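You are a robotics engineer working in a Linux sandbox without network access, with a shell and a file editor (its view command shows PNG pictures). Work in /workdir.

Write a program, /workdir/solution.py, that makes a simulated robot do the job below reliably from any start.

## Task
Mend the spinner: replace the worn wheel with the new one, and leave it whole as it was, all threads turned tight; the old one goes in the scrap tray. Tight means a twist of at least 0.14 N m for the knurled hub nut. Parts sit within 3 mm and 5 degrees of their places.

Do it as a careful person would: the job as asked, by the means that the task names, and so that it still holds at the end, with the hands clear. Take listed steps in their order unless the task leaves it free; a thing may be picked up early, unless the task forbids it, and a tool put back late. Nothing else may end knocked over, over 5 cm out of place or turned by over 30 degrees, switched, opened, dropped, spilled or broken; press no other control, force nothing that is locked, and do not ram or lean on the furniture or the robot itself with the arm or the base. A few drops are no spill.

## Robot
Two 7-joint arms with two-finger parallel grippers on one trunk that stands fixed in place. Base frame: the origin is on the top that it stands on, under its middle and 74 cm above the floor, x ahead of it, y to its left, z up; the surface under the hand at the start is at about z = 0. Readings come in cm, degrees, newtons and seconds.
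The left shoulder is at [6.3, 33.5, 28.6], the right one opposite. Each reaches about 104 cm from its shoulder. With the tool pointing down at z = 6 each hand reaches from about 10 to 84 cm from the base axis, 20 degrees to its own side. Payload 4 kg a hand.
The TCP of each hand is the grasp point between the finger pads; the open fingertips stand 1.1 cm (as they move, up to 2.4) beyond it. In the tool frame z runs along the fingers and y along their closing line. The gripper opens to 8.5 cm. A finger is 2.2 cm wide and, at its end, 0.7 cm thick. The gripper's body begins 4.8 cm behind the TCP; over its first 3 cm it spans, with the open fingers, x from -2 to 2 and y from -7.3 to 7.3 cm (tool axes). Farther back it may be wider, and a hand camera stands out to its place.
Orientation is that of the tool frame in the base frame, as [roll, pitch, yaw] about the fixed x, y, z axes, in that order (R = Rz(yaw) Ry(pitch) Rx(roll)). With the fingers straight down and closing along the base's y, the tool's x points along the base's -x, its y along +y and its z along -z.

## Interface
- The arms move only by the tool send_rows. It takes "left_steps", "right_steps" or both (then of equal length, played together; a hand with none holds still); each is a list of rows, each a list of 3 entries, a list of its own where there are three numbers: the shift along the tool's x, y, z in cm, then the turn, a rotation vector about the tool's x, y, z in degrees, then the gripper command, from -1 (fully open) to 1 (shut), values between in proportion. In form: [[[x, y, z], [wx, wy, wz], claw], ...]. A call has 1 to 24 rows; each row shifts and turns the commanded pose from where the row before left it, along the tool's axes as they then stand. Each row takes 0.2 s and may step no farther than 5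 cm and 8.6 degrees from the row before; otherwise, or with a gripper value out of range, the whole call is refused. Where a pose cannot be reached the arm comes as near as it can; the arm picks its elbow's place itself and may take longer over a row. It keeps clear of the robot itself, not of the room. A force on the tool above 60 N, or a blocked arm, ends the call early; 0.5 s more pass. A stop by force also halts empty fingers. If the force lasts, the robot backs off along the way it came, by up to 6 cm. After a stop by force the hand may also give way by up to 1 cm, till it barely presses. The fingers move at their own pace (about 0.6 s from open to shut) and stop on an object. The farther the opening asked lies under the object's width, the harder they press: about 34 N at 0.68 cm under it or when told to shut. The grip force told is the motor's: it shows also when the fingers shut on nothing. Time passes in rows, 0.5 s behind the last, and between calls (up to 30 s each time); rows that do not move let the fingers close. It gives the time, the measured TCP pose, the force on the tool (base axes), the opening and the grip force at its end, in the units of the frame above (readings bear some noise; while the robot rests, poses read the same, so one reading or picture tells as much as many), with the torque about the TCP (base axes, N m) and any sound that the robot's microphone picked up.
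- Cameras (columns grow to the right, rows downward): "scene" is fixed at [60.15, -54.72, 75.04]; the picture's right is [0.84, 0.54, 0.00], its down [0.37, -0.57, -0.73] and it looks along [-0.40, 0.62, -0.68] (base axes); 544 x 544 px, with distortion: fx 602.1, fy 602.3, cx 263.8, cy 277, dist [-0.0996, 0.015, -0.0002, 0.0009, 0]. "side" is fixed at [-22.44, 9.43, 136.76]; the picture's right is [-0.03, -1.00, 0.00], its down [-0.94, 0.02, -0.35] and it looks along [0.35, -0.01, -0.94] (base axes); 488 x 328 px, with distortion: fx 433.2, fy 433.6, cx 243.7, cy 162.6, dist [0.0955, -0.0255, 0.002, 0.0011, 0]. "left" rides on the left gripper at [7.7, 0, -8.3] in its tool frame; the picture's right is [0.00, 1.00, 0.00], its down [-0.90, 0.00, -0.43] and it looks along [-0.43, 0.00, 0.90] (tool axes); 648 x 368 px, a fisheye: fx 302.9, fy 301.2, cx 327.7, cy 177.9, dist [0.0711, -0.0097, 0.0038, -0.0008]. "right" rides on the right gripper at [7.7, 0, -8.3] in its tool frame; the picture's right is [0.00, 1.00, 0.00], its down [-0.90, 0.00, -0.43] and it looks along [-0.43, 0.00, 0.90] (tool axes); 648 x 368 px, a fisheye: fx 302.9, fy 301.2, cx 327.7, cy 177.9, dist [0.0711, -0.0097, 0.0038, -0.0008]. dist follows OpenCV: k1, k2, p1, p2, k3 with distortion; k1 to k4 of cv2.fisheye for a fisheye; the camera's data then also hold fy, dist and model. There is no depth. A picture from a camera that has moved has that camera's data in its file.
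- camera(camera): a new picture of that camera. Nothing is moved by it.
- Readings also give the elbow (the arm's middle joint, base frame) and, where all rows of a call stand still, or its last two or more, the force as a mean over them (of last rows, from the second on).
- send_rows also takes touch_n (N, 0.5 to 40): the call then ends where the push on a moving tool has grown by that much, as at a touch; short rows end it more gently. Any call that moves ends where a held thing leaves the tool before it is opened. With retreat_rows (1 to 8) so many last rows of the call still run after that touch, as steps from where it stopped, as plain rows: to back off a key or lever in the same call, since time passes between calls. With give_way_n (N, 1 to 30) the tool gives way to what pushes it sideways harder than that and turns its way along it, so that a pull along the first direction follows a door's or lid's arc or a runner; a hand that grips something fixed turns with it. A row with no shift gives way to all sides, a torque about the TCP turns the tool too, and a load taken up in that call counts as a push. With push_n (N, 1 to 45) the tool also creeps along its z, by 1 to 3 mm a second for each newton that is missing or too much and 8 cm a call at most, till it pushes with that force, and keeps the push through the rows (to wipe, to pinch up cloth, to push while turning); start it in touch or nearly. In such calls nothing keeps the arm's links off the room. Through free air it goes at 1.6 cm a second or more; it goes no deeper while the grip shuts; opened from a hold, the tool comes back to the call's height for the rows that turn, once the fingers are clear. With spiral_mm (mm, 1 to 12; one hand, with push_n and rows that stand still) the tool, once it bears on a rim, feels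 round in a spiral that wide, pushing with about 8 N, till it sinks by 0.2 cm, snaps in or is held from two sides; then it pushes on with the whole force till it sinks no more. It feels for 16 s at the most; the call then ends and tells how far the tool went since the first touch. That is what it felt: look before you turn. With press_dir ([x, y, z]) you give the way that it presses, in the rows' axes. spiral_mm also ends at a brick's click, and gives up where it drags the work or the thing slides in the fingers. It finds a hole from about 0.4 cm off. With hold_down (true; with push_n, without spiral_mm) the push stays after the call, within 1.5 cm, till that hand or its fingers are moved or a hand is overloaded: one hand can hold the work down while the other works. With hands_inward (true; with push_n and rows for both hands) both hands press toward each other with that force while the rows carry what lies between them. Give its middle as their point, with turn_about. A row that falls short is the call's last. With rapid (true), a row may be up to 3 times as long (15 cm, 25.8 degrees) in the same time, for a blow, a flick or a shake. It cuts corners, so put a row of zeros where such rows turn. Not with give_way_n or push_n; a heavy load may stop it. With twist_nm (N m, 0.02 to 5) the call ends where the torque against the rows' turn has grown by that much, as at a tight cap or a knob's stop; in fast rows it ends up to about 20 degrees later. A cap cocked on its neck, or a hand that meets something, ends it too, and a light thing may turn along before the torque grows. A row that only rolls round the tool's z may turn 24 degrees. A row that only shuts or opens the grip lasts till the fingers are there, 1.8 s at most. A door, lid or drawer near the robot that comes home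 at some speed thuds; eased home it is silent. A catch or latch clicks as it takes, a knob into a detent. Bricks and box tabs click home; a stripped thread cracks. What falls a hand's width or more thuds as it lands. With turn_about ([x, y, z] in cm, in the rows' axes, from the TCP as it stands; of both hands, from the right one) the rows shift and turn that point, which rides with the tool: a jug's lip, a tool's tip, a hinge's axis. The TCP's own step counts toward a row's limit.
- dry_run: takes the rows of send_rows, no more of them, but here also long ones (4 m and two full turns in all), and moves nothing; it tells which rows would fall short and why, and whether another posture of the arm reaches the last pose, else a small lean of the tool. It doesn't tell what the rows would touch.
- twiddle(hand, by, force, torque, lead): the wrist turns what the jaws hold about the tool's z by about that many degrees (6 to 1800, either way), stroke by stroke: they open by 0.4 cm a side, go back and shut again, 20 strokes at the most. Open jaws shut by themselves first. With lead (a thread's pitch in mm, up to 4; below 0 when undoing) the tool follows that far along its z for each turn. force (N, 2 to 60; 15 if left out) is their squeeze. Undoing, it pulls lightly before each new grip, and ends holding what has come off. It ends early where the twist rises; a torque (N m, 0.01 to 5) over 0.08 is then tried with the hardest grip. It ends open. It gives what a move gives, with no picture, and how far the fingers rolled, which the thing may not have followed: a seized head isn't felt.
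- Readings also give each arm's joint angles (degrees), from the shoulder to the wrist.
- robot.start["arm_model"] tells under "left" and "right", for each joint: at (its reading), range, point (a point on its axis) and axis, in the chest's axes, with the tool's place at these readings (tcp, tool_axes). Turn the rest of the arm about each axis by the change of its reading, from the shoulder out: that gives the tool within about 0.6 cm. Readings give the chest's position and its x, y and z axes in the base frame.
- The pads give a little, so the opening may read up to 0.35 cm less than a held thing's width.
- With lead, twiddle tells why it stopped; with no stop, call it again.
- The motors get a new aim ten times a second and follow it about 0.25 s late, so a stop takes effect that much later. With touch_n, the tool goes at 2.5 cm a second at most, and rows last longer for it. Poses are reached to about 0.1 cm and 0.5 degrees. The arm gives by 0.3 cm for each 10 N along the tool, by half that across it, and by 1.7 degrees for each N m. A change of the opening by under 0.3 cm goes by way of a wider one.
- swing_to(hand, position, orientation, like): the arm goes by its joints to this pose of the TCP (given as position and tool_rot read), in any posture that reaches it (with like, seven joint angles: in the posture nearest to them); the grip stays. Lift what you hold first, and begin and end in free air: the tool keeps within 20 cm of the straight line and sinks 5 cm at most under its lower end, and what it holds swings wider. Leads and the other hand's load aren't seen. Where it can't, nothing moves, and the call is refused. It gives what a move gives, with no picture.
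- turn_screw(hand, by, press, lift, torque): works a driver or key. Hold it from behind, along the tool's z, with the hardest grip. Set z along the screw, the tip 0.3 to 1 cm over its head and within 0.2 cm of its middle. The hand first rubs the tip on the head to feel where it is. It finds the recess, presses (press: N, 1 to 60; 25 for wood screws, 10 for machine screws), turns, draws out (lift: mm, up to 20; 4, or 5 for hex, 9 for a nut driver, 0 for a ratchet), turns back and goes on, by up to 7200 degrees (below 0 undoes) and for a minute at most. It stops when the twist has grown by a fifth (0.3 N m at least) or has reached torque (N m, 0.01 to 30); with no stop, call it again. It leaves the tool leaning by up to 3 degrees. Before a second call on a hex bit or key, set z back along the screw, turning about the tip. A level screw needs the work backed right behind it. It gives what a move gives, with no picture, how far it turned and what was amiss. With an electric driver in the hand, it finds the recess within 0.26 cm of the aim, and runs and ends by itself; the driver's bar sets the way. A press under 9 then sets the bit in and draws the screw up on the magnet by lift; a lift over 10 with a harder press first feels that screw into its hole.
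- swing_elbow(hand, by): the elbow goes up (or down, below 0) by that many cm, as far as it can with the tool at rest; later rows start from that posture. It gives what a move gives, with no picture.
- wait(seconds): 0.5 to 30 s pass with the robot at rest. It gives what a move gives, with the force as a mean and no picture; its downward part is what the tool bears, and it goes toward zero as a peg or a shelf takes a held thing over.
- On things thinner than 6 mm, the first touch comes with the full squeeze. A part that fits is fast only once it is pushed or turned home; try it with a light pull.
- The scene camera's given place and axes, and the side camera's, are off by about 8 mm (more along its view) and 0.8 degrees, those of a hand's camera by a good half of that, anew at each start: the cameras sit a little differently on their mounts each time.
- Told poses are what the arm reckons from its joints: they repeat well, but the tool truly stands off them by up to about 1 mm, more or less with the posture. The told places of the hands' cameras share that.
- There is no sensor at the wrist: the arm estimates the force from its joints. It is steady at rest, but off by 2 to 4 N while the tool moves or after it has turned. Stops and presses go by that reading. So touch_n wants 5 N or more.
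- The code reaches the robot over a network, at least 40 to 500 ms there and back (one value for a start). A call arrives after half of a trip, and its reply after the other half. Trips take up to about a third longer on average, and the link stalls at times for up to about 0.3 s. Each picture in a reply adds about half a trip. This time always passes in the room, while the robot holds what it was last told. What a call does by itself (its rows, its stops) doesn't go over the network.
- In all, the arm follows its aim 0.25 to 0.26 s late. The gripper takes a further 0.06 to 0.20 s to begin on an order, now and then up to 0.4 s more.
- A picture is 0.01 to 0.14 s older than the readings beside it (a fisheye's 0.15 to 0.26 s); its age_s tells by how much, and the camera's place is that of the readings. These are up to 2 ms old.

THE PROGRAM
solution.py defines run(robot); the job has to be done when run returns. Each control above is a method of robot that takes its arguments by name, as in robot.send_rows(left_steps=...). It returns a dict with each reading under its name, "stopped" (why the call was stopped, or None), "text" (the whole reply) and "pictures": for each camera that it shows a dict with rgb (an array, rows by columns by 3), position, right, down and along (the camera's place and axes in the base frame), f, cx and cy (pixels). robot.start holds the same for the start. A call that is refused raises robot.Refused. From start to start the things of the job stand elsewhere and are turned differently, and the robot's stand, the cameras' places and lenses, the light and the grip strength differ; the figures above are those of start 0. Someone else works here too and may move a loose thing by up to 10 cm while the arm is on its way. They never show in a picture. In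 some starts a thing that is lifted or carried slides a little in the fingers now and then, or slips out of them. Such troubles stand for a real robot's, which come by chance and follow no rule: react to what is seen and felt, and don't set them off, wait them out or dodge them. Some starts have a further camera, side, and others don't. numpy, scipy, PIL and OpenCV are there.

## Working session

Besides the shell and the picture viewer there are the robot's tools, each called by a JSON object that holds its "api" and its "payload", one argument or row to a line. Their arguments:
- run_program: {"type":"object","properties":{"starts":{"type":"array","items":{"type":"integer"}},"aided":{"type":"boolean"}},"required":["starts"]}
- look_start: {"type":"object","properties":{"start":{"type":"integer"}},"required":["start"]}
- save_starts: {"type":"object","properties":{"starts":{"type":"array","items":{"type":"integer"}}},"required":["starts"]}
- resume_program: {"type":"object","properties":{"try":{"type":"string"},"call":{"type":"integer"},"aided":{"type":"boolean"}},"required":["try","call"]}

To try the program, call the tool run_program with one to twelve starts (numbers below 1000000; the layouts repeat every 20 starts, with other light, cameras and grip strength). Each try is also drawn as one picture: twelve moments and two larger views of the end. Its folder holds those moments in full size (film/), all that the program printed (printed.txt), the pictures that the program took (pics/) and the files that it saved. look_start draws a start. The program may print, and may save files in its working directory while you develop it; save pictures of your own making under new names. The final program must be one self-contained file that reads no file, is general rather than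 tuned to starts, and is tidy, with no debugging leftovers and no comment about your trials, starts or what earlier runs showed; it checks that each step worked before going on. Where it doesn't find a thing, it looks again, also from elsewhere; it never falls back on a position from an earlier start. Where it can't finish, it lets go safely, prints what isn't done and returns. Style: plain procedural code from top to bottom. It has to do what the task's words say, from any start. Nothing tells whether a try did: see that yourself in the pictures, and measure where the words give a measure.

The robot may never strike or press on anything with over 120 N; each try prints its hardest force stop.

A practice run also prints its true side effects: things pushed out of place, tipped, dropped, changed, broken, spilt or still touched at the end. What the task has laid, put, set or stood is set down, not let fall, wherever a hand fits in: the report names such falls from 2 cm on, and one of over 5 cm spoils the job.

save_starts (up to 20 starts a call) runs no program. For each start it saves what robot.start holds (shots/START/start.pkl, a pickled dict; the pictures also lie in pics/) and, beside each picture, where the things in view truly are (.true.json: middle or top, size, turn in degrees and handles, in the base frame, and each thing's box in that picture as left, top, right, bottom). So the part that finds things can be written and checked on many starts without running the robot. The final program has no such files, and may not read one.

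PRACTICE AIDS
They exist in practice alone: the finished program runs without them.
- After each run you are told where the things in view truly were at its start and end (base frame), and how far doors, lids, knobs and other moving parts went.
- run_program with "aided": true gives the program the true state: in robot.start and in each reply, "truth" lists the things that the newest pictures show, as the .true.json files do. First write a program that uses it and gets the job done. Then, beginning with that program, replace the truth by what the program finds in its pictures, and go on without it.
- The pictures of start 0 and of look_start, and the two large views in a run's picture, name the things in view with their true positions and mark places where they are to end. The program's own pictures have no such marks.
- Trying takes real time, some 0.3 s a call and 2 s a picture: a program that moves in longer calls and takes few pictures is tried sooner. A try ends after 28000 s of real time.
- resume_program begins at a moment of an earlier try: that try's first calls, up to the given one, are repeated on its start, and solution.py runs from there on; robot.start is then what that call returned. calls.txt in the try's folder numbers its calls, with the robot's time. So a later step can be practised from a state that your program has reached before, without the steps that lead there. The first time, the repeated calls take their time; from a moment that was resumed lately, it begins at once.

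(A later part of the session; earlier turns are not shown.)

```bash
cd /workdir && cat src/a_head.py src/b_see.py
```

```text
"""Mend the spinner: swap its worn wheel for the new one.

The right hand takes off the cap, the nut and the bush and stands them on the table, lays the worn wheel in the
scrap tray, and then fits the new wheel, the bush, the nut and the cap.

Lengths are in cm and angles in degrees. A hand pose is [x, y, z, yaw, lean, roll] of the TCP, with the fingers
straight down at lean and roll 0. The place of a part is its middle, in the base frame.
"""
from types import SimpleNamespace

import cv2
import numpy as np
from scipy import ndimage
from scipy.optimize import least_squares
from scipy.spatial.transform import Rotation

UP = np.array([0.0, 0.0, 1.0])
STILL = (0.0, 0.0, 0.0)
FINGERS_DOWN = Rotation.from_euler("y", 180, degrees=True)
CAMERA = np.array([7.7, 0.0, -8.3])     # in the tool frame
WRIST = np.array([0.0, 0.0, -31.0])     # in the tool frame
CAMERA_LEAN = 25                        # at this lean the hand's camera looks straight down
SHOULDERS = np.array([[6.3, 33.5, 28.6], [6.3, -33.5, 28.6]])
STAND = np.array([[0, 0, 40, 4.5], [4, 0, 14, 4], [6.3, 33.5, 40, 6], [6.3, -33.5, 40, 6]])   # x, y, top, radius
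TALL = 28                               # the height assumed for anything unknown
LOOKOUTS = [(30, 0, 49), (22, 14, 45), (30, -14, 45), (34, 20, 49)]    # camera places that overlook the table
TRAVEL_HEIGHT = 14                      # with the TCP this high, a held part clears the spinner
WORK_YAW = -120                         # the middle of the wrist's range
YAWS = range(WORK_YAW - 120, WORK_YAW + 136, 15)
LEANS = range(-45, 46, 15)
PLAY = 1.2                              # how much wider than a part the fingers open
STROKE = 192                            # one turning stroke on the nut
PITCH = 0.125                           # of the axle's thread
AXLE_TOP = 8.7
TIGHT = 0.2                             # N m; above the 0.14 asked for, as the reading is noisy
PLATE = SimpleNamespace(name="wheel clamp", colour="green", size=(16, 12), top=0.8, floor=0.8)
TRAY = SimpleNamespace(name="scrap tray", colour="yellow", size=(15, 12), top=2.5, floor=0.4)

# seat: the height of a part's middle on the whole spinner.  push: the force that seats it.
# bite: how far the fingertips reach past the middle of the solid that they hold.  two_way: it has no upper side.
# solids: (radius, bottom, top) of its body.  circles: (radius, height) of its edges.  paint: a circle in its colour.
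CAP = SimpleNamespace(
    name="hub cap", width=3.6, height=2.2, seat=8.0, push=15, bite=0.8, two_way=False, colour="grey", paint=(1.2, 1.1),
    solids=[(1.77, -1.1, 1.08)], circles=[(1.77, 1.08), (1.77, -1.1), (1.5, -1.1)])
NUT = SimpleNamespace(
    name="hub nut", width=2.6, height=1.0, seat=8.1, push=6, bite=0.33, two_way=True, colour="grey", paint=(0.9, 0.5),
    solids=[(1.3, -0.5, 0.5)], circles=[(0.42, 0.5), (1.3, 0.5), (1.3, -0.5), (0.42, -0.5)])
BUSH = SimpleNamespace(
    name="bush", width=2.15, height=1.8, seat=6.7, push=8, bite=0.25, two_way=False, colour="yellow", paint=(0.7, 0.6),
    solids=[(1.08, 0.1, 0.9), (0.75, -0.9, 0.1)],
    circles=[(0.42, 0.9), (1.08, 0.9), (1.08, 0.1), (0.75, -0.9), (0.42, -0.9)])
NEW_WHEEL = SimpleNamespace(
    name="new wheel", width=5.6, height=2.0, seat=5.8, push=8, bite=0.68, two_way=True, colour="red", paint=(2.35, 0.8),
    solids=[(2.78, -0.3, 0.3), (2.5, -1.0, 1.0)],
    circles=[(radius, side) for radius in (0.83, 1.55, 1.8, 2.04) for side in (1.0, -1.0)] + [(2.78, 0.0)])
WORN_WHEEL = SimpleNamespace(**{**vars(NEW_WHEEL), "name": "worn wheel", "colour": "brown"})
PARTS = (CAP, NUT, BUSH, WORN_WHEEL, NEW_WHEEL)


class Slipped(Exception):
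    """A part is no longer in the fingers, or not where it was left."""


class Stuck(Exception):
    """The job cannot go on."""


# ---------------------------------------------------------------- pictures

def make_view(picture, mount):
    """Prepare a hand camera's picture: its brightness slopes, its colour masks and its corrected place."""
    soft = cv2.GaussianBlur(np.asarray(picture["rgb"], np.float32), (0, 0), 1.0) + 5
    slopes = [cv2.Sobel(np.log(soft + 20), cv2.CV_32F, 1 - k, k) / 8 for k in (0, 1)]
    dull = soft[(soft.min(-1) > 0.6 * soft.max(-1)) & (soft.min(-1) > 40)]
    white = np.median(dull / dull.mean(-1, keepdims=True), 0) if len(dull) else 1
    r, g, b = np.moveaxis(soft / white, -1, 0)
    masks = {"red": (r > 1.7 * g) & (r > 1.5 * b) & (g < 1.6 * b),
             "yellow": (g > 1.45 * b) & (r > 0.95 * g) & (r < 1.7 * g),
             "brown": (r > 1.15 * g) & (r < 1.9 * g) & (g > b) & (g < 1.6 * b),
             "green": (g > 1.15 * r) & (g > b),
             "grey": (r < 1.2 * g) & (g < 1.2 * b)}
    view = SimpleNamespace(picture=picture, slopes=slopes, masks={k: np.float32(m) for k, m in masks.items()},
                           told=np.array([picture["right"], picture["down"], picture["along"]], float))
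    return remount(view, mount)


def remount(view, mount):
    """Correct a view by the shift and turn with which the camera truly sits on the hand."""
    axes = Rotation.from_rotvec(mount[3:], degrees=True).as_matrix() @ view.told
    return SimpleNamespace(**{**vars(view), "eye": view.picture["position"] + mount[:3] @ view.told, "axes": axes})


def look(job):
    return make_view(job.robot.camera(camera="right")["pictures"]["right"], job.mount)


def project(view, points):
    """The pixels at which the fisheye lens shows these points."""
    lens = view.picture
    x, y, z = np.moveaxis(np.float32(points - view.eye) @ np.float32(view.axes.T), -1, 0)
    radius = np.hypot(x, y) + 1e-6
    angle = np.arctan2(radius, z)
    scale = angle * np.polyval(np.float32([*lens["dist"][::-1], 1]), angle ** 2) / radius
    return np.float32(np.stack([lens["cx"] + lens["f"] * scale * x, lens["cy"] + lens["fy"] * scale * y], -1))


def sample(image, pixels):
    return cv2.remap(image, pixels, None, cv2.INTER_LINEAR)


def unit(vectors):
    return vectors / (np.linalg.norm(vectors, axis=-1, keepdims=True) + 1e-9)


def spokes(axis, count):
    """Unit vectors spread evenly round an axis."""
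    first = unit(np.cross(axis, [0.6, 0.5, 0.62]))
    angles = np.linspace(0, 2 * np.pi, count, endpoint=False)[:, None]
    return np.cos(angles) * first + np.sin(angles) * np.cross(axis, first)


def outline(part, eye, axis):
    """Points and tangents of a part's edges that an eye can see, all taken from the part's middle."""
    points, tangents = [], []
    for radius, height in part.circles:
        ring = spokes(axis, int(16 + 16 * radius))
        points.append(radius * ring + height * axis)
        tangents.append(np.cross(axis, ring))
    flank = np.cross(axis, unit(eye))
    for radius, bottom, top in part.solids:
        for height in np.linspace(bottom, top, int(5 * (top - bottom) * np.linalg.norm(flank)) + 1)[1:-1]:
            points += [height * axis + radius * unit(flank), height * axis - radius * unit(flank)]
            tangents += [axis, axis]
    points, tangents = np.vstack(points), np.vstack(tangents)
    rays = points[:, None] + unit(eye - points)[:, None] * np.geomspace(0.08, 5, 24)[:, None]
    along, across = rays @ axis, np.linalg.norm(np.cross(rays, axis), axis=-1)
    seen = np.ones(len(points), bool)
    for radius, bottom, top in part.solids:
        seen &= ~((across < radius - 0.01) & (along > bottom + 0.01) & (along < top - 0.01)).any(1)
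    return points[seen], tangents[seen]


def likeness(view, part, places, axis):
    """How well the part's edges and colour match the picture at each of these nearby places, from 0 to 1."""
    middle = places.mean(0)
    points, tangents = outline(part, view.eye - middle, axis)
    tx, ty = unit(project(view, middle + points + 0.1 * tangents) - project(view, middle + points)).T[..., None]
    pixels = project(view, places[:, None] + points)
    gx, gy = (sample(slope, pixels) for slope in view.slopes)
    across = np.sqrt(((gx * ty - gy * tx) ** 2).mean(-1))
    along = np.sqrt(((gx * tx + gy * ty) ** 2).mean(-1))
    edges = (np.maximum(across - 1.5 * along, 0) / (across + 0.03)).mean(1)
    paint = part.paint[0] * spokes(axis, 12) + part.paint[1] * axis
    colour = sample(view.masks[part.colour], project(view, places[:, None] + paint)).mean(1)
    return edges * np.minimum(0.4 + colour, 1)


def fit(views, part, guess, span, depth=0.0, axis=UP):
    """The part's best place and its likeness in the two views that show it best, or in the only one.

    The place lies within span of the guess sideways, and within depth along the first view's line of sight.
    """
    place, eye = np.array(guess, float), views[0].eye
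    step = 1.5 * np.linalg.norm(place - eye) / views[0].picture["f"] * np.array([1, 1, 1.5 if views[1:] else 5])
    reach = np.array([span, span, depth])
    for _ in range(3):
        counts = np.round(reach / step)
        shifts = step * np.stack(np.meshgrid(*(np.arange(-n, n + 1) for n in counts)), -1).reshape(-1, 3)
        places = place + shifts @ [[1, 0, 0], [0, 1, 0], unit(eye - place)]
        batches = np.array_split(places, len(places) // 4000 + 1)
        scores = np.block([[likeness(view, part, batch, axis) for batch in batches] for view in views])
        scores = np.sort(scores, axis=0)[-2:].mean(0)
        place = places[scores.argmax()]
        reach, step = np.minimum(reach, step), step / 3
    return place, scores.max()


def table_grid(cell, height=0.0):
    x, y = np.meshgrid(np.arange(-8, 56, cell), np.arange(-48, 48, cell), indexing="ij")
    return np.dstack([x, y, np.full_like(x, height)])


def patches(view, mask, height, gap):
    """The x, y points of each patch of a mask, taken to lie at this height, with gaps closed; largest first."""
    grid = table_grid(0.2, height)
    marked = sample(mask, project(view, grid)) > 0.5
    labels, count = ndimage.label(ndimage.maximum_filter(marked, round(gap / 0.2)))
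    return sorted((grid[marked & (labels == k), :2] for k in range(1, count + 1)), key=len, reverse=True)


def find_rectangle(view, thing):
    """The middle and the two side directions of the plate or the tray, or None if the view doesn't show it whole."""
    angles = np.radians(np.arange(180))
    frames = np.array([[np.cos(angles), np.sin(angles)], [-np.sin(angles), np.cos(angles)]]).transpose(2, 0, 1)
    for points in patches(view, view.masks[thing.colour], thing.top, 2.0)[:3]:
        spread = frames @ points.T
        low, high = spread.min(2, keepdims=True), spread.max(2, keepdims=True)
        right_size = np.abs((high - low)[..., 0] + 0.3 - thing.size).sum(1) < 2.5
        on_border = (np.minimum(spread - low, high - spread) < 0.5).sum((1, 2))
        best = (right_size * on_border).argmax()
        if right_size[best]:
            middle = (low + high)[best, :, 0] / 2 @ frames[best]
            return SimpleNamespace(**vars(thing), middle=middle, sides=frames[best])
    return None


def within(rectangle, points, margin=0.0):
    offsets = np.abs((points[..., :2] - rectangle.middle) @ rectangle.sides.T)
    return (offsets < np.array(rectangle.size) / 2 + margin).all(-1)


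def find_cap(view, plate):
    place, score = fit([view], CAP, [*plate.middle, CAP.seat], 7)
    return place if score > 0.33 else None


def find_new_wheel(view, plate):
    fits = [fit([view], NEW_WHEEL, [*points.mean(0), NEW_WHEEL.height / 2], 2.5)
            for points in patches(view, view.masks["red"], NEW_WHEEL.height, 1.0)[:8]]
    fits = [(place, score) for place, score in fits if score > 0.42 and not within(plate, place)]
    return max(fits, key=lambda found: found[1])[0] if fits else None


def calibrate(sightings):
    """The camera's true mount and the axle's x, y, from uncorrected sightings of the cap from several sides."""
    def errors(unknowns):
        mount, cap = unknowns[:6], np.append(unknowns[6:], CAP.seat)
        terms = [mount / 0.35]
        for view, place in sightings:
            true = remount(view, mount)
            seen = view.axes @ (place - view.eye)
            miss = true.axes @ (cap - true.eye) - seen
            terms += [np.cross(miss, unit(seen)) / 0.03, [miss @ unit(seen) / (0.001 * seen @ seen)]]
        return np.concatenate(terms)

    solution = least_squares(errors, np.append(np.zeros(6), sightings[0][1][:2]), loss="soft_l1", f_scale=2)
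    if np.percentile(np.abs(solution.fun[6:]), 75) > 4:
        raise Stuck("the views of the hub cap do not agree")
    return solution.x[:6], solution.x[6:]


def map_table(job, view):
    """The spots of the open table, and columns along the rim of whatever unknown things stand round it."""
    grid = table_grid(1.0)
    steepness = np.sqrt(sum(slope ** 2 for slope in view.slopes).mean(-1))
    sharp = np.float32(steepness > max(0.028, 4 * np.median(steepness)))
    marks = sample(cv2.blur(sharp, (5, 5)) + 1, project(view, grid)) - 1
    unknown, known = marks > 0.3, known_obstacles(job)
    for share in (0, 0.5, 1):
        scale = view.eye[2] / (view.eye[2] - share * known[:, 2])
        hidden = view.eye[:2] + scale[:, None] * (known[:, :2] - view.eye[:2])
        unknown &= (np.linalg.norm(grid[..., None, :2] - hidden, axis=-1) - scale * known[:, 3]).min(-1) > 2.3
    labels, _ = ndimage.label(ndimage.distance_transform_edt(~unknown & (marks > -0.1)) > 2.5)
    table = labels == np.bincount(labels[labels > 0]).argmax()
    rim = grid[unknown & (ndimage.distance_transform_edt(~table) < 4.5), :2]
    return grid[table, :2], np.c_[rim, np.tile([TALL, 0], (len(rim), 1))]


def ground_at(job, places):
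    return np.maximum(within(job.plate, places) * PLATE.floor, within(job.tray, places) * TRAY.floor)


def half_height(part, axis):
    return abs(axis[2]) * part.height / 2 + np.linalg.norm(axis[:2]) * part.width / 2


def resting_axes(part):
    """The ways in which a part can come to rest: upright, on its side at any heading, or upside down."""
    return [UP, *spokes(UP, 16)[:8]] if part.two_way else [UP, *spokes(UP, 16), -UP]


def suspects(job, view, part, around, radius):
    """Up to four places near a spot where the picture looks most like the part, however it lies."""
    step = view.eye[2] / 150
    tile = step * np.stack(np.meshgrid(range(-15, 15), range(-15, 15), 0), -1).reshape(-1, 3)
    found = []
    for middle in table_grid(30 * step).reshape(-1, 3):
        if np.linalg.norm(middle[:2] - around[:2]) > radius or np.linalg.norm(job.table - middle[:2], axis=1).min() > 6:
            continue
        for axis in resting_axes(part):
            places = middle + tile + np.outer(ground_at(job, middle + tile) + half_height(part, axis), UP)
            scores = likeness(view, part, places, axis)
            found.append((scores.max(), places[scores.argmax()]))
            if scores.max() < 0.1:
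                break
    best = []
    for score, place in sorted(found, key=lambda pair: -pair[0]):
        if score > 0.25 and len(best) < 4 and all(np.linalg.norm(place - other) > 2 for other in best):
            best.append(place)
    return best


def make_out(job, views, part, guess):
    """The likeness, place and axis with which the part best explains several views of a suspect place."""
    def attempt(start, span, depth, axis):
        place, score = fit(views, part, start, span, depth, axis)
        sunk = ground_at(job, place) + half_height(part, axis) - place[2]
        return score - 0.3 * max(sunk - 0.3, 0), place, axis

    sight = unit(views[0].eye - guess)
    best = max((attempt(guess + 4 * sight, 0.4, 5, axis) for axis in resting_axes(part)), key=lambda found: found[0])
    for nudge in (0.3, 0.2, 0.12, 0.06) if best[0] > 0.3 else ():
        _, place, axis = best
        near = [attempt(place, 0.2, 0.3, unit(axis + nudge * spoke)) for spoke in spokes(axis, 6)]
        best = max([best] + near, key=lambda found: found[0])
    return best
```

```bash
cd /workdir && cat src/c_move.py && cat dev/harness.py dev/build.py dev/off.py dev/lg dev/ev
```

```text
# ---------------------------------------------------------------- moving the hand

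def rotation_of(pose):
    return Rotation.from_euler("ZYX", pose[3:], degrees=True) * FINGERS_DOWN


def pose_of(place, rotation):
    yaw, lean, roll = (rotation * FINGERS_DOWN).as_euler("ZYX", degrees=True)
    return np.array([*place, (yaw - WORK_YAW + 180) % 360 + WORK_YAW - 180, lean, roll])


def pose_for(place, point, yaw, lean=0.0):
    """The hand pose that brings a point of the tool frame to this place."""
    pose = np.array([*place, yaw, lean, 0.0])
    pose[:3] -= rotation_of(pose).apply(point)
    return pose


def at_height(pose, height):
    return np.array([*pose[:2], height, *pose[3:]])


def raised(pose, rise):
    return at_height(pose, pose[2] + rise)


def measured(job):
    rotation = Rotation.from_euler("xyz", job.reading["right_tool_rot"], degrees=True)
    return pose_of(job.reading["right_position"], rotation)


def tip_reach(opening):
    """How far the fingertips stand beyond the TCP."""
    return np.interp(opening, [2, 3.6, 5.6, 7, 8.5], [2.43, 2.31, 1.98, 1.63, 1.11])


def row(job, shift=STILL, turn=STILL):
    return [[float(v) for v in shift], [float(v) for v in turn], float(1 - 2 * job.opening / 8.5)]


def rows_through(job, poses, shift, turn=8.0, ease=False):
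    """Rows from the commanded pose through these poses, in steps no longer than shift and turn."""
    path = [job.pose]
    for goal in poses:
        change = goal - path[-1]
        count = int(max(np.linalg.norm(change[:3]) / shift, np.linalg.norm(change[3:]) / turn)) + 1
        path += list(np.linspace(path[-1], goal, count + 1)[1:])
    if ease:
        path[-1:] = [path[-1] + left * (path[-2] - path[-1]) for left in (0.4, 0.1, 0, 0)]
    rows = []
    for start, goal in zip(path, path[1:]):
        back = rotation_of(start).inv()
        rows.append(row(job, back.apply(goal[:3] - start[:3]), (back * rotation_of(goal)).as_rotvec(degrees=True)))
    return rows


def roll_rows(job, degrees, step=16):
    """Rows that roll the hand about its fingers, clockwise as seen from above."""
    count = int(abs(degrees) / step) + 1
    return [row(job, turn=[0, 0, degrees / count])] * count


def send(job, rows, **options):
    """Play rows and keep track of the commanded pose, from which the next rows count. Returns why they stopped."""
    for first in range(0, len(rows), 24):
        batch = rows[first:first + 24]
        place, rotation = job.pose[:3], rotation_of(job.pose)
        for shift, turn, _ in batch:
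            place, rotation = place + rotation.apply(shift), rotation * Rotation.from_rotvec(turn, degrees=True)
        job.reading = job.robot.send_rows(right_steps=batch, **options)
        cut_short = job.reading["stopped"] or "push_n" in options or "out of reach" in job.reading["text"]
        job.pose = measured(job) if cut_short else pose_of(place, rotation)
        if job.held and job.reading["right_gripper_width"] < 0.5:
            job.places[job.held.part.name], job.held = held_place(job), None
            raise Slipped
        if job.reading["stopped"]:
            return job.reading["stopped"]
    return None


def move(job, *poses, step=4.0):
    """Go through these poses in free air and come to rest."""
    stopped = send(job, rows_through(job, poses, step, ease=True))
    job.pose = (job.pose + measured(job)) / 2
    if stopped or np.linalg.norm(measured(job)[:3] - poses[-1][:3]) > 1.5:
        raise Stuck(f"the hand did not get where it was sent ({stopped or 'out of reach'})")


def route(job, goal):
    """The way to a pose: straight if it is near, else up, across and down."""
    if np.linalg.norm(goal[:2] - job.pose[:2]) < 1.5 and np.abs(goal[3:] - job.pose[3:]).max() < 5:
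        return [at_height(goal, max(goal[2], job.pose[2])), goal]
    return [at_height(pose, max(pose[2], TRAVEL_HEIGHT)) for pose in (job.pose, goal)] + [goal]


def travel(job, goal):
    move(job, *route(job, goal))


def reachable(job, goal):
    return "fall short" not in job.robot.dry_run(right_steps=rows_through(job, route(job, goal), 10.0, 25.0))["text"]


def set_opening(job, opening):
    job.opening = opening
    send(job, [row(job)])


def feel_down(job, height, beyond=0.0, step=0.25):
    """Lower the TCP to this height, or a little beyond, till something bears it. Returns how far above it ended."""
    for _ in range(4):
        before = job.pose[2]
        stopped = send(job, rows_through(job, [at_height(job.pose, height - beyond)], step), touch_n=5.5)
        if not stopped or job.pose[2] < height + 0.12 or before - job.pose[2] < 0.12:
            break
    return measured(job)[2] - height


def clear_the_table(job):
    """Raise both hands, and swing the left one out of the way."""
    rises = {hand: max(42 - job.reading[hand + "_position"][2], 0) for hand in ("left", "right")}
    count = int(max(rises.values()) / 4.5) + 1
    steps = {}
    for hand, rise in rises.items():
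        rotation = Rotation.from_euler("xyz", job.reading[hand + "_tool_rot"], degrees=True)
        steps[hand + "_steps"] = [row(job, rotation.inv().apply(UP * rise / count))] * count
    job.robot.send_rows(**steps)
    job.reading = job.robot.swing_to(hand="left", position=[32, 43, 52], orientation=[180, 0, 0],
                                     like=[-20, 0, 0, 65, 0, 115, 0])
    job.pose = measured(job)


def overlook(job, lookout):
    """Take a picture of the table from high above."""
    pose = pose_for(lookout, CAMERA, 0, CAMERA_LEAN)
    if job.pose[2] < 25:
        move(job, at_height(job.pose, 30))
    orientation = rotation_of(pose).as_euler("xyz", degrees=True)
    job.reading = job.robot.swing_to(hand="right", position=pose[:3].tolist(), orientation=orientation.tolist(),
                                     like=[35, 25, -10, 55, -15, 110, 130])
    job.pose = measured(job)
    set_opening(job, 0)
    return look(job)


# ---------------------------------------------------------------- room for the hand

def known_obstacles(job, but=None):
    """The clamp, the spinner's parts and the tray, as upright columns: x, y, top, radius."""
    ahead = job.plate.sides[0] * np.sign(job.plate.sides[0] @ (job.plate.middle - job.axle))
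    clamp = np.array([[0, 0, AXLE_TOP, 0.4], [0, 0, 4, 2.8], [4, -1, 4.6, 1.5], [7.3, -3, 5.2, 2.2], [7.3, 0, 5.2, 2.2]])
    clamp[:, :2] = job.axle + clamp[:, :2] @ [ahead, [-ahead[1], ahead[0]]]
    columns = list(clamp)
    for thing, radius in ((job.plate, 0.8), (job.tray, 0.4)):
        corner = np.array(thing.size) / 2 - radius
        for u in np.linspace(-1, 1, 13):
            for v in np.linspace(-1, 1, 11):
                top = thing.top if max(abs(u), abs(v)) == 1 else thing.floor
                columns.append([*(thing.middle + corner * [u, v] @ thing.sides), top, radius])
    for part in PARTS:
        if part is not but:
            columns.append([*(job.places[part.name] + half_height(part, job.axes[part.name]) * UP), part.width / 2])
    return np.array(columns)


def obstacles(job, but):
    return np.vstack([known_obstacles(job, but), job.walls, STAND])


def clearance(pose, opening, columns):
    """The least gap between the hand, modelled as balls, and the columns that reach above its fingertips."""
    side, tip = opening / 2, tip_reach(opening)
    finger = np.array([[0.65, side + 0.35, tip - 0.45, 0.45], [-0.65, side + 0.35, tip - 0.45, 0.45],
                       [0, side + 0.4, tip - 2, 1.0], [0, side + 1.2, -2, 1.5], [0, 5.3, -6, 2.2]])
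    body = [[0, 0, -7, 3], [0, 0, -11, 4.5], [0, 0, -17, 4.5], [0, 0, -23, 4.5], [*WRIST, 7],
            [7.7, 0, -10, 2.7], [-5, 0, -11, 2.5]]
    balls = np.vstack([finger, finger * [1, -1, 1, 1], body])
    centres = pose[:3] + rotation_of(pose).apply(balls[:, :3])
    columns = columns[columns[:, 2] > centres[:, 2].min() - 0.5]
    beside = np.linalg.norm(centres[:, None, :2] - columns[:, :2], axis=-1) - columns[:, 3]
    above = centres[:, 2:] - columns[:, 2]
    return (np.hypot(beside.clip(0), above.clip(0)) - balls[:, 3:]).min(initial=10)


def drawback(pose, opening, columns):
    """How much speaks against a pose: little room, a wrist cramped by the shoulder or turned far from its middle."""
    room = clearance(pose, opening, columns)
    stretch = np.linalg.norm(pose[:3] + rotation_of(pose).apply(WRIST) - SHOULDERS[1])
    return max(2 - room, 0) + 60 * max(0.25 - room, 0) + 5 * max(26 - stretch, 0) + ((pose[3] - WORK_YAW) / 100) ** 2


def choose_pose(job, poses, opening, part, cost=lambda pose: abs(pose[4]) / 5):
    """Of these hand poses, the one in reach with the least drawback and cost."""
    columns = obstacles(job, part)
    for pose in sorted(poses, key=lambda pose: drawback(pose, opening, columns) + cost(pose)):
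        if reachable(job, pose):
            return pose
    raise Stuck(f"no hand pose in reach serves for the {part.name}")


def free_spots(job, part):
    """Bare spots near the axle where the upright hand has room all round; the best first."""
    columns = obstacles(job, part)
    gaps = np.linalg.norm(job.table[:, None] - columns[:, :2], axis=-1) - columns[:, 3]
    wanted = np.interp(columns[:, 2], [1, 2.5, 9, 14], [5, 5.5, 10, 13]) + max(part.width / 2 - 2, 0)
    cramped = (1 - gaps / wanted).clip(0).max(1)
    near_shoulders = ([20, 26] - np.linalg.norm(job.table[:, None] - SHOULDERS[:, :2], axis=-1)).clip(0).sum(1)
    cost = np.linalg.norm(job.table - job.axle, axis=1) + 20 * cramped + 150 * cramped ** 2 + 8 * near_shoulders
    spots = []
    for _ in range(4):
        spots.append(job.table[cost.argmin()])
        cost[np.linalg.norm(job.table - spots[-1], axis=1) < 7] = np.inf
    return spots


# ======== development harness ========
import time as _time, traceback as _tb, pickle as _pk, functools as _ft
_L = {'f': None, 'depth': 0, 'n': 0, 't': 0, 'truth': {}}
np.set_printoptions(precision=2, suppress=True, linewidth=250)
def _log(*a):
    print('  ' * _L['depth'] + ' '.join(map(str, a)), file=_L['f'], flush=True)
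def _s(x):
    if isinstance(x, SimpleNamespace):
        if hasattr(x, 'middle'): return f'{x.name}@{x.middle}'
        return getattr(x, 'name', '')
    if isinstance(x, (float, np.floating)): return '%.3f' % x
    if isinstance(x, np.ndarray): return str(x) if x.size < 10 else f'<{x.shape}>'
    if isinstance(x, (list, tuple)): return '(' + ' '.join(map(_s, x)) + ')' if len(x) < 7 else f'<{len(x)}>'
    if callable(x): return x.__name__
    return str(x)[:80]
def _wrap(name, both):
    f = globals()[name]
    @_ft.wraps(f)
    def g(*a, **k):
        for x in a:
            if isinstance(x, SimpleNamespace) and hasattr(x, 'robot'): _L['job'] = x
        args = ' '.join(filter(None, map(_s, a))) + ''.join(f' {q}={_s(v)}' for q, v in k.items())
        if both:
            _log(f'>{name} {args} [call {_L["n"]}]'); _L['depth'] += 1
            if 'job' in _L:
                _pk.dump({q: v for q, v in vars(_L['job']).items() if q not in ('robot', 'views')}, open(f'job_{_L["n"]}.pkl', 'wb'))
        try: r = f(*a, **k)
        except Slipped:
            _log('SLIPPED in', name); raise
        finally:
            if both: _L['depth'] -= 1
        extra = ''
        if name == 'fit':
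            if len(a[0]) > 1: return r
            for n, t in _L['truth'].items():
                if a[1].name in n: extra = f' err {r[0] - t["centre"]}'
        if r is not None: _log(f'<{name} {"" if both else args} = {_s(r)}{extra}')
        return r
    globals()[name] = g
for _n in _BOTH:
    if _n in globals(): _wrap(_n, True)
for _n in _RESULT:
    if _n in globals(): _wrap(_n, False)
class _Proxy:
    def __init__(s, r): s.r = r; s.start = r.start; s.Refused = r.Refused
    def __getattr__(s, name):
        def call(**k):
            _L['n'] += 1
            try: r = getattr(s.r, name)(**k)
            except s.r.Refused as e:
                _log(f'#{_L["n"]} {name} REFUSED {e}'); raise
            opts = {q: v for q, v in k.items() if not q.endswith('steps') and q not in ('like', 'orientation', 'position')}
            head = f'#{_L["n"]} {name.replace("send_rows", "rows")}{len(k.get("right_steps", [])) or ""} {opts or ""}'
            if name == 'camera':
                _L['truth'] = {t['name']: t for t in r.get('truth', []) if 'centre' in t and t['name'] != 'leaflet'}
                _log(head, ' | '.join(f'{n.split()[-1] if "wheel" not in n else n.split()[0]} {t["centre"]} y{t["yaw"]:.0f} t{t["tilt"]}' for n, t in _L['truth'].items()))
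                _pk.dump(_L['truth'], open(f'truth_{_L["n"]}.pkl', 'wb'))
            elif name == 'dry_run':
                _log(head, 'SHORT ' + r['text'][:150].replace('\n', ' ') if 'fall short' in r['text'] else 'ok')
            else:
                _L['t'] = r['t']
                ex = {q: v for q, v in r.items() if not q.startswith(('left_', 'right_', 'chest', 'right joints', 'left joints', 'stopped in')) and q not in ('text', 'pictures', 't', 'stopped', 'truth', 'arm_model')}
                st = r['stopped'] or ''
                if 'as much as was asked' in st and 'force' in st: st = 'TOUCH'
                _log(head, f't{r["t"]:.0f}', measured(SimpleNamespace(reading=r)), 'F', r['right_force'], 'Tz', r['right_ft_torque'][2], 'w', r['right_gripper_width'], 'j7', r['right_joint angles'][6], 'ez', round(r['right_elbow'][2]), st, ex or '')
            return r
        return call
_run = run
def run(robot):
    _L['f'] = open('log.txt', 'w'); t0 = _time.time(); p = _Proxy(robot)
    try: _run(p)
    except Exception:
        _log(_tb.format_exc()); print(_tb.format_exc()[-600:])
    p.camera(camera='right')
    print('sim', _L['t'], 'real', round(_time.time() - t0), 'calls', _L['n'])

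def _resume(robot, path):
    job = SimpleNamespace(**_pk.load(open(path, 'rb')))
    job.robot = robot; job.reading = robot.wait(seconds=0.5); job.pose = measured(job)
    for p in (CAP, NUT, BUSH, NEW_WHEEL, WORN_WHEEL):
        if job.held and job.held.part.name == p.name: job.held.part = p
    return job
import glob,sys
src=''.join(open(f).read() for f in sorted(glob.glob('/workdir/src/*.py')))
if 'final' not in sys.argv:
    src+='''
_BOTH='survey bring park scrap mount take search look_round seated lower_onto_axle unscrew_nut screw_nut withdraw'.split()
_RESULT='fit calibrate find_rectangle choose_pose seen_in_hand suspects make_out'.split()
'''+open('/workdir/dev/harness.py').read()
    for f in sys.argv[1:]: src+=open(f).read()
open('/workdir/solution.py','w').write(src)
compile(src,'solution.py','exec')
print(len(src.splitlines()),'lines')
# offline helpers
import glob,json,pickle,sys,time
import numpy as np,cv2
np.set_printoptions(precision=2,suppress=True,linewidth=200)
exec(''.join(open(f).read() for f in sorted(glob.glob('/workdir/src/*.py'))))
def loadpic(png):
    d=json.load(open(png[:-4]+'.json'));d=d.get('camera',d) if isinstance(d.get('camera'),dict) else d
    d['rgb']=cv2.imread(png)[...,::-1].copy()
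    if 'f' not in d: d['f']=d['fx']
    return d
def draw(view,part,p,im,axis=UP,col=(255,0,255),sc=1,off=(0,0)):
    for x,y in project(view,p+outline(part,view.eye-p,axis)[0]): cv2.circle(im,(int((x-off[0]+.5)*sc),int((y-off[1]+.5)*sc)),1 if sc>1 else 0,col,-1)
def crop(view,part,p,axis=UP,half=60,sc=2,text='',dots=True):
    c=project(view,np.array(p,float)).round().astype(int)
    im=cv2.getRectSubPix(np.uint8(view.picture['rgb']),(2*half+1,2*half+1),(float(c[0]),float(c[1])))
    im=cv2.resize(im,None,fx=sc,fy=sc,interpolation=cv2.INTER_CUBIC)
    if dots: draw(view,part,p,im,axis,sc=sc,off=c-half)
    cv2.putText(im,text,(2,12),0,.42,(0,255,255),1);return im
def tile(ims,cols,out='/workdir/pics/a.png'):
    ims=list(ims);H=max(i.shape[0] for i in ims);W=max(i.shape[1] for i in ims)
    ims=[np.pad(i,((0,H-i.shape[0]),(0,W-i.shape[1]),(0,0))) for i in ims]
    while len(ims)%cols: ims.append(ims[0]*0)
    cv2.imwrite(out,np.vstack([np.hstack(ims[i:i+cols]) for i in range(0,len(ims),cols)])[...,::-1])
def loadjob(run,n=None):
    fs=sorted(glob.glob(f'/workdir/runs/{run}/job_*.pkl'),key=lambda f:int(f.split('_')[-1][:-4]))
    if n is not None: fs=[f for f in fs if int(f.split('_')[-1][:-4])<=n]
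    return SimpleNamespace(**pickle.load(open(fs[-1],'rb')))
def loadview(run,n,job): return make_view(loadpic(f'/workdir/runs/{run}/pics/{n:03d}_right.png'),job.mount)
def truth(run,n): return pickle.load(open(f'/workdir/runs/{run}/truth_{n}.pkl','rb'))
def shots(run): return sorted(int(f.split('_')[-1][:-4]) for f in glob.glob(f'/workdir/runs/{run}/truth_*.pkl'))
def picfile(run,n):
    ns=shots(run);fs=sorted(glob.glob(f'/workdir/runs/{run}/pics/*.png'),key=lambda f:int(f.split('/')[-1].split('_')[0]))
    return fs[len(fs)-len(ns)+ns.index(n)]
def loadview(run,n,job): return make_view(loadpic(picfile(run,n)),job.mount)
#!/bin/bash
# compact log: lg RUN [from-regex] [lines]
sed -E 's/ F \[[^]]*, ([^],]*)\]/ Fz \1/; s/ j7.* ez [0-9]+//; s/ +/ /g; s/\{.camera.: .right.\} //; s/\{.touch_n.: [0-9.]+\}/T/; s/ \| tray \[[^|]*//; s/, /,/g; s/\[ /[/g; s/ \]/]/g' /workdir/runs/$1/log.txt | awk -v p="${2:-.}" '$0~p{f=1} f' | head -${3:-60} | cut -c1-${4:-200}
#!/bin/bash
# event summary
for r in "$@"; do echo "== $r"; grep -E "^ *>(bring|take|search|look_round|park|mount|scrap|screw_nut|unscrew_nut|seated)|held thing left|REFUSED|thud|force on the tool (above|over)" /workdir/runs/$r/log.txt | sed -E 's/^ *>bring (.*) \[call ([0-9]+)\]/\n[\1]/; s/^ *>([a-z_]+) .*\[call ([0-9]+)\]/\1@\2/; s/^ *#([0-9]+).*held thing left.*/DROP@\1/; s/^ *#([0-9]+).*(thud|REFUSED).*/\2@\1/' | tr '\n' ' ' | sed 's/\[/\n[/g'; echo; done
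```

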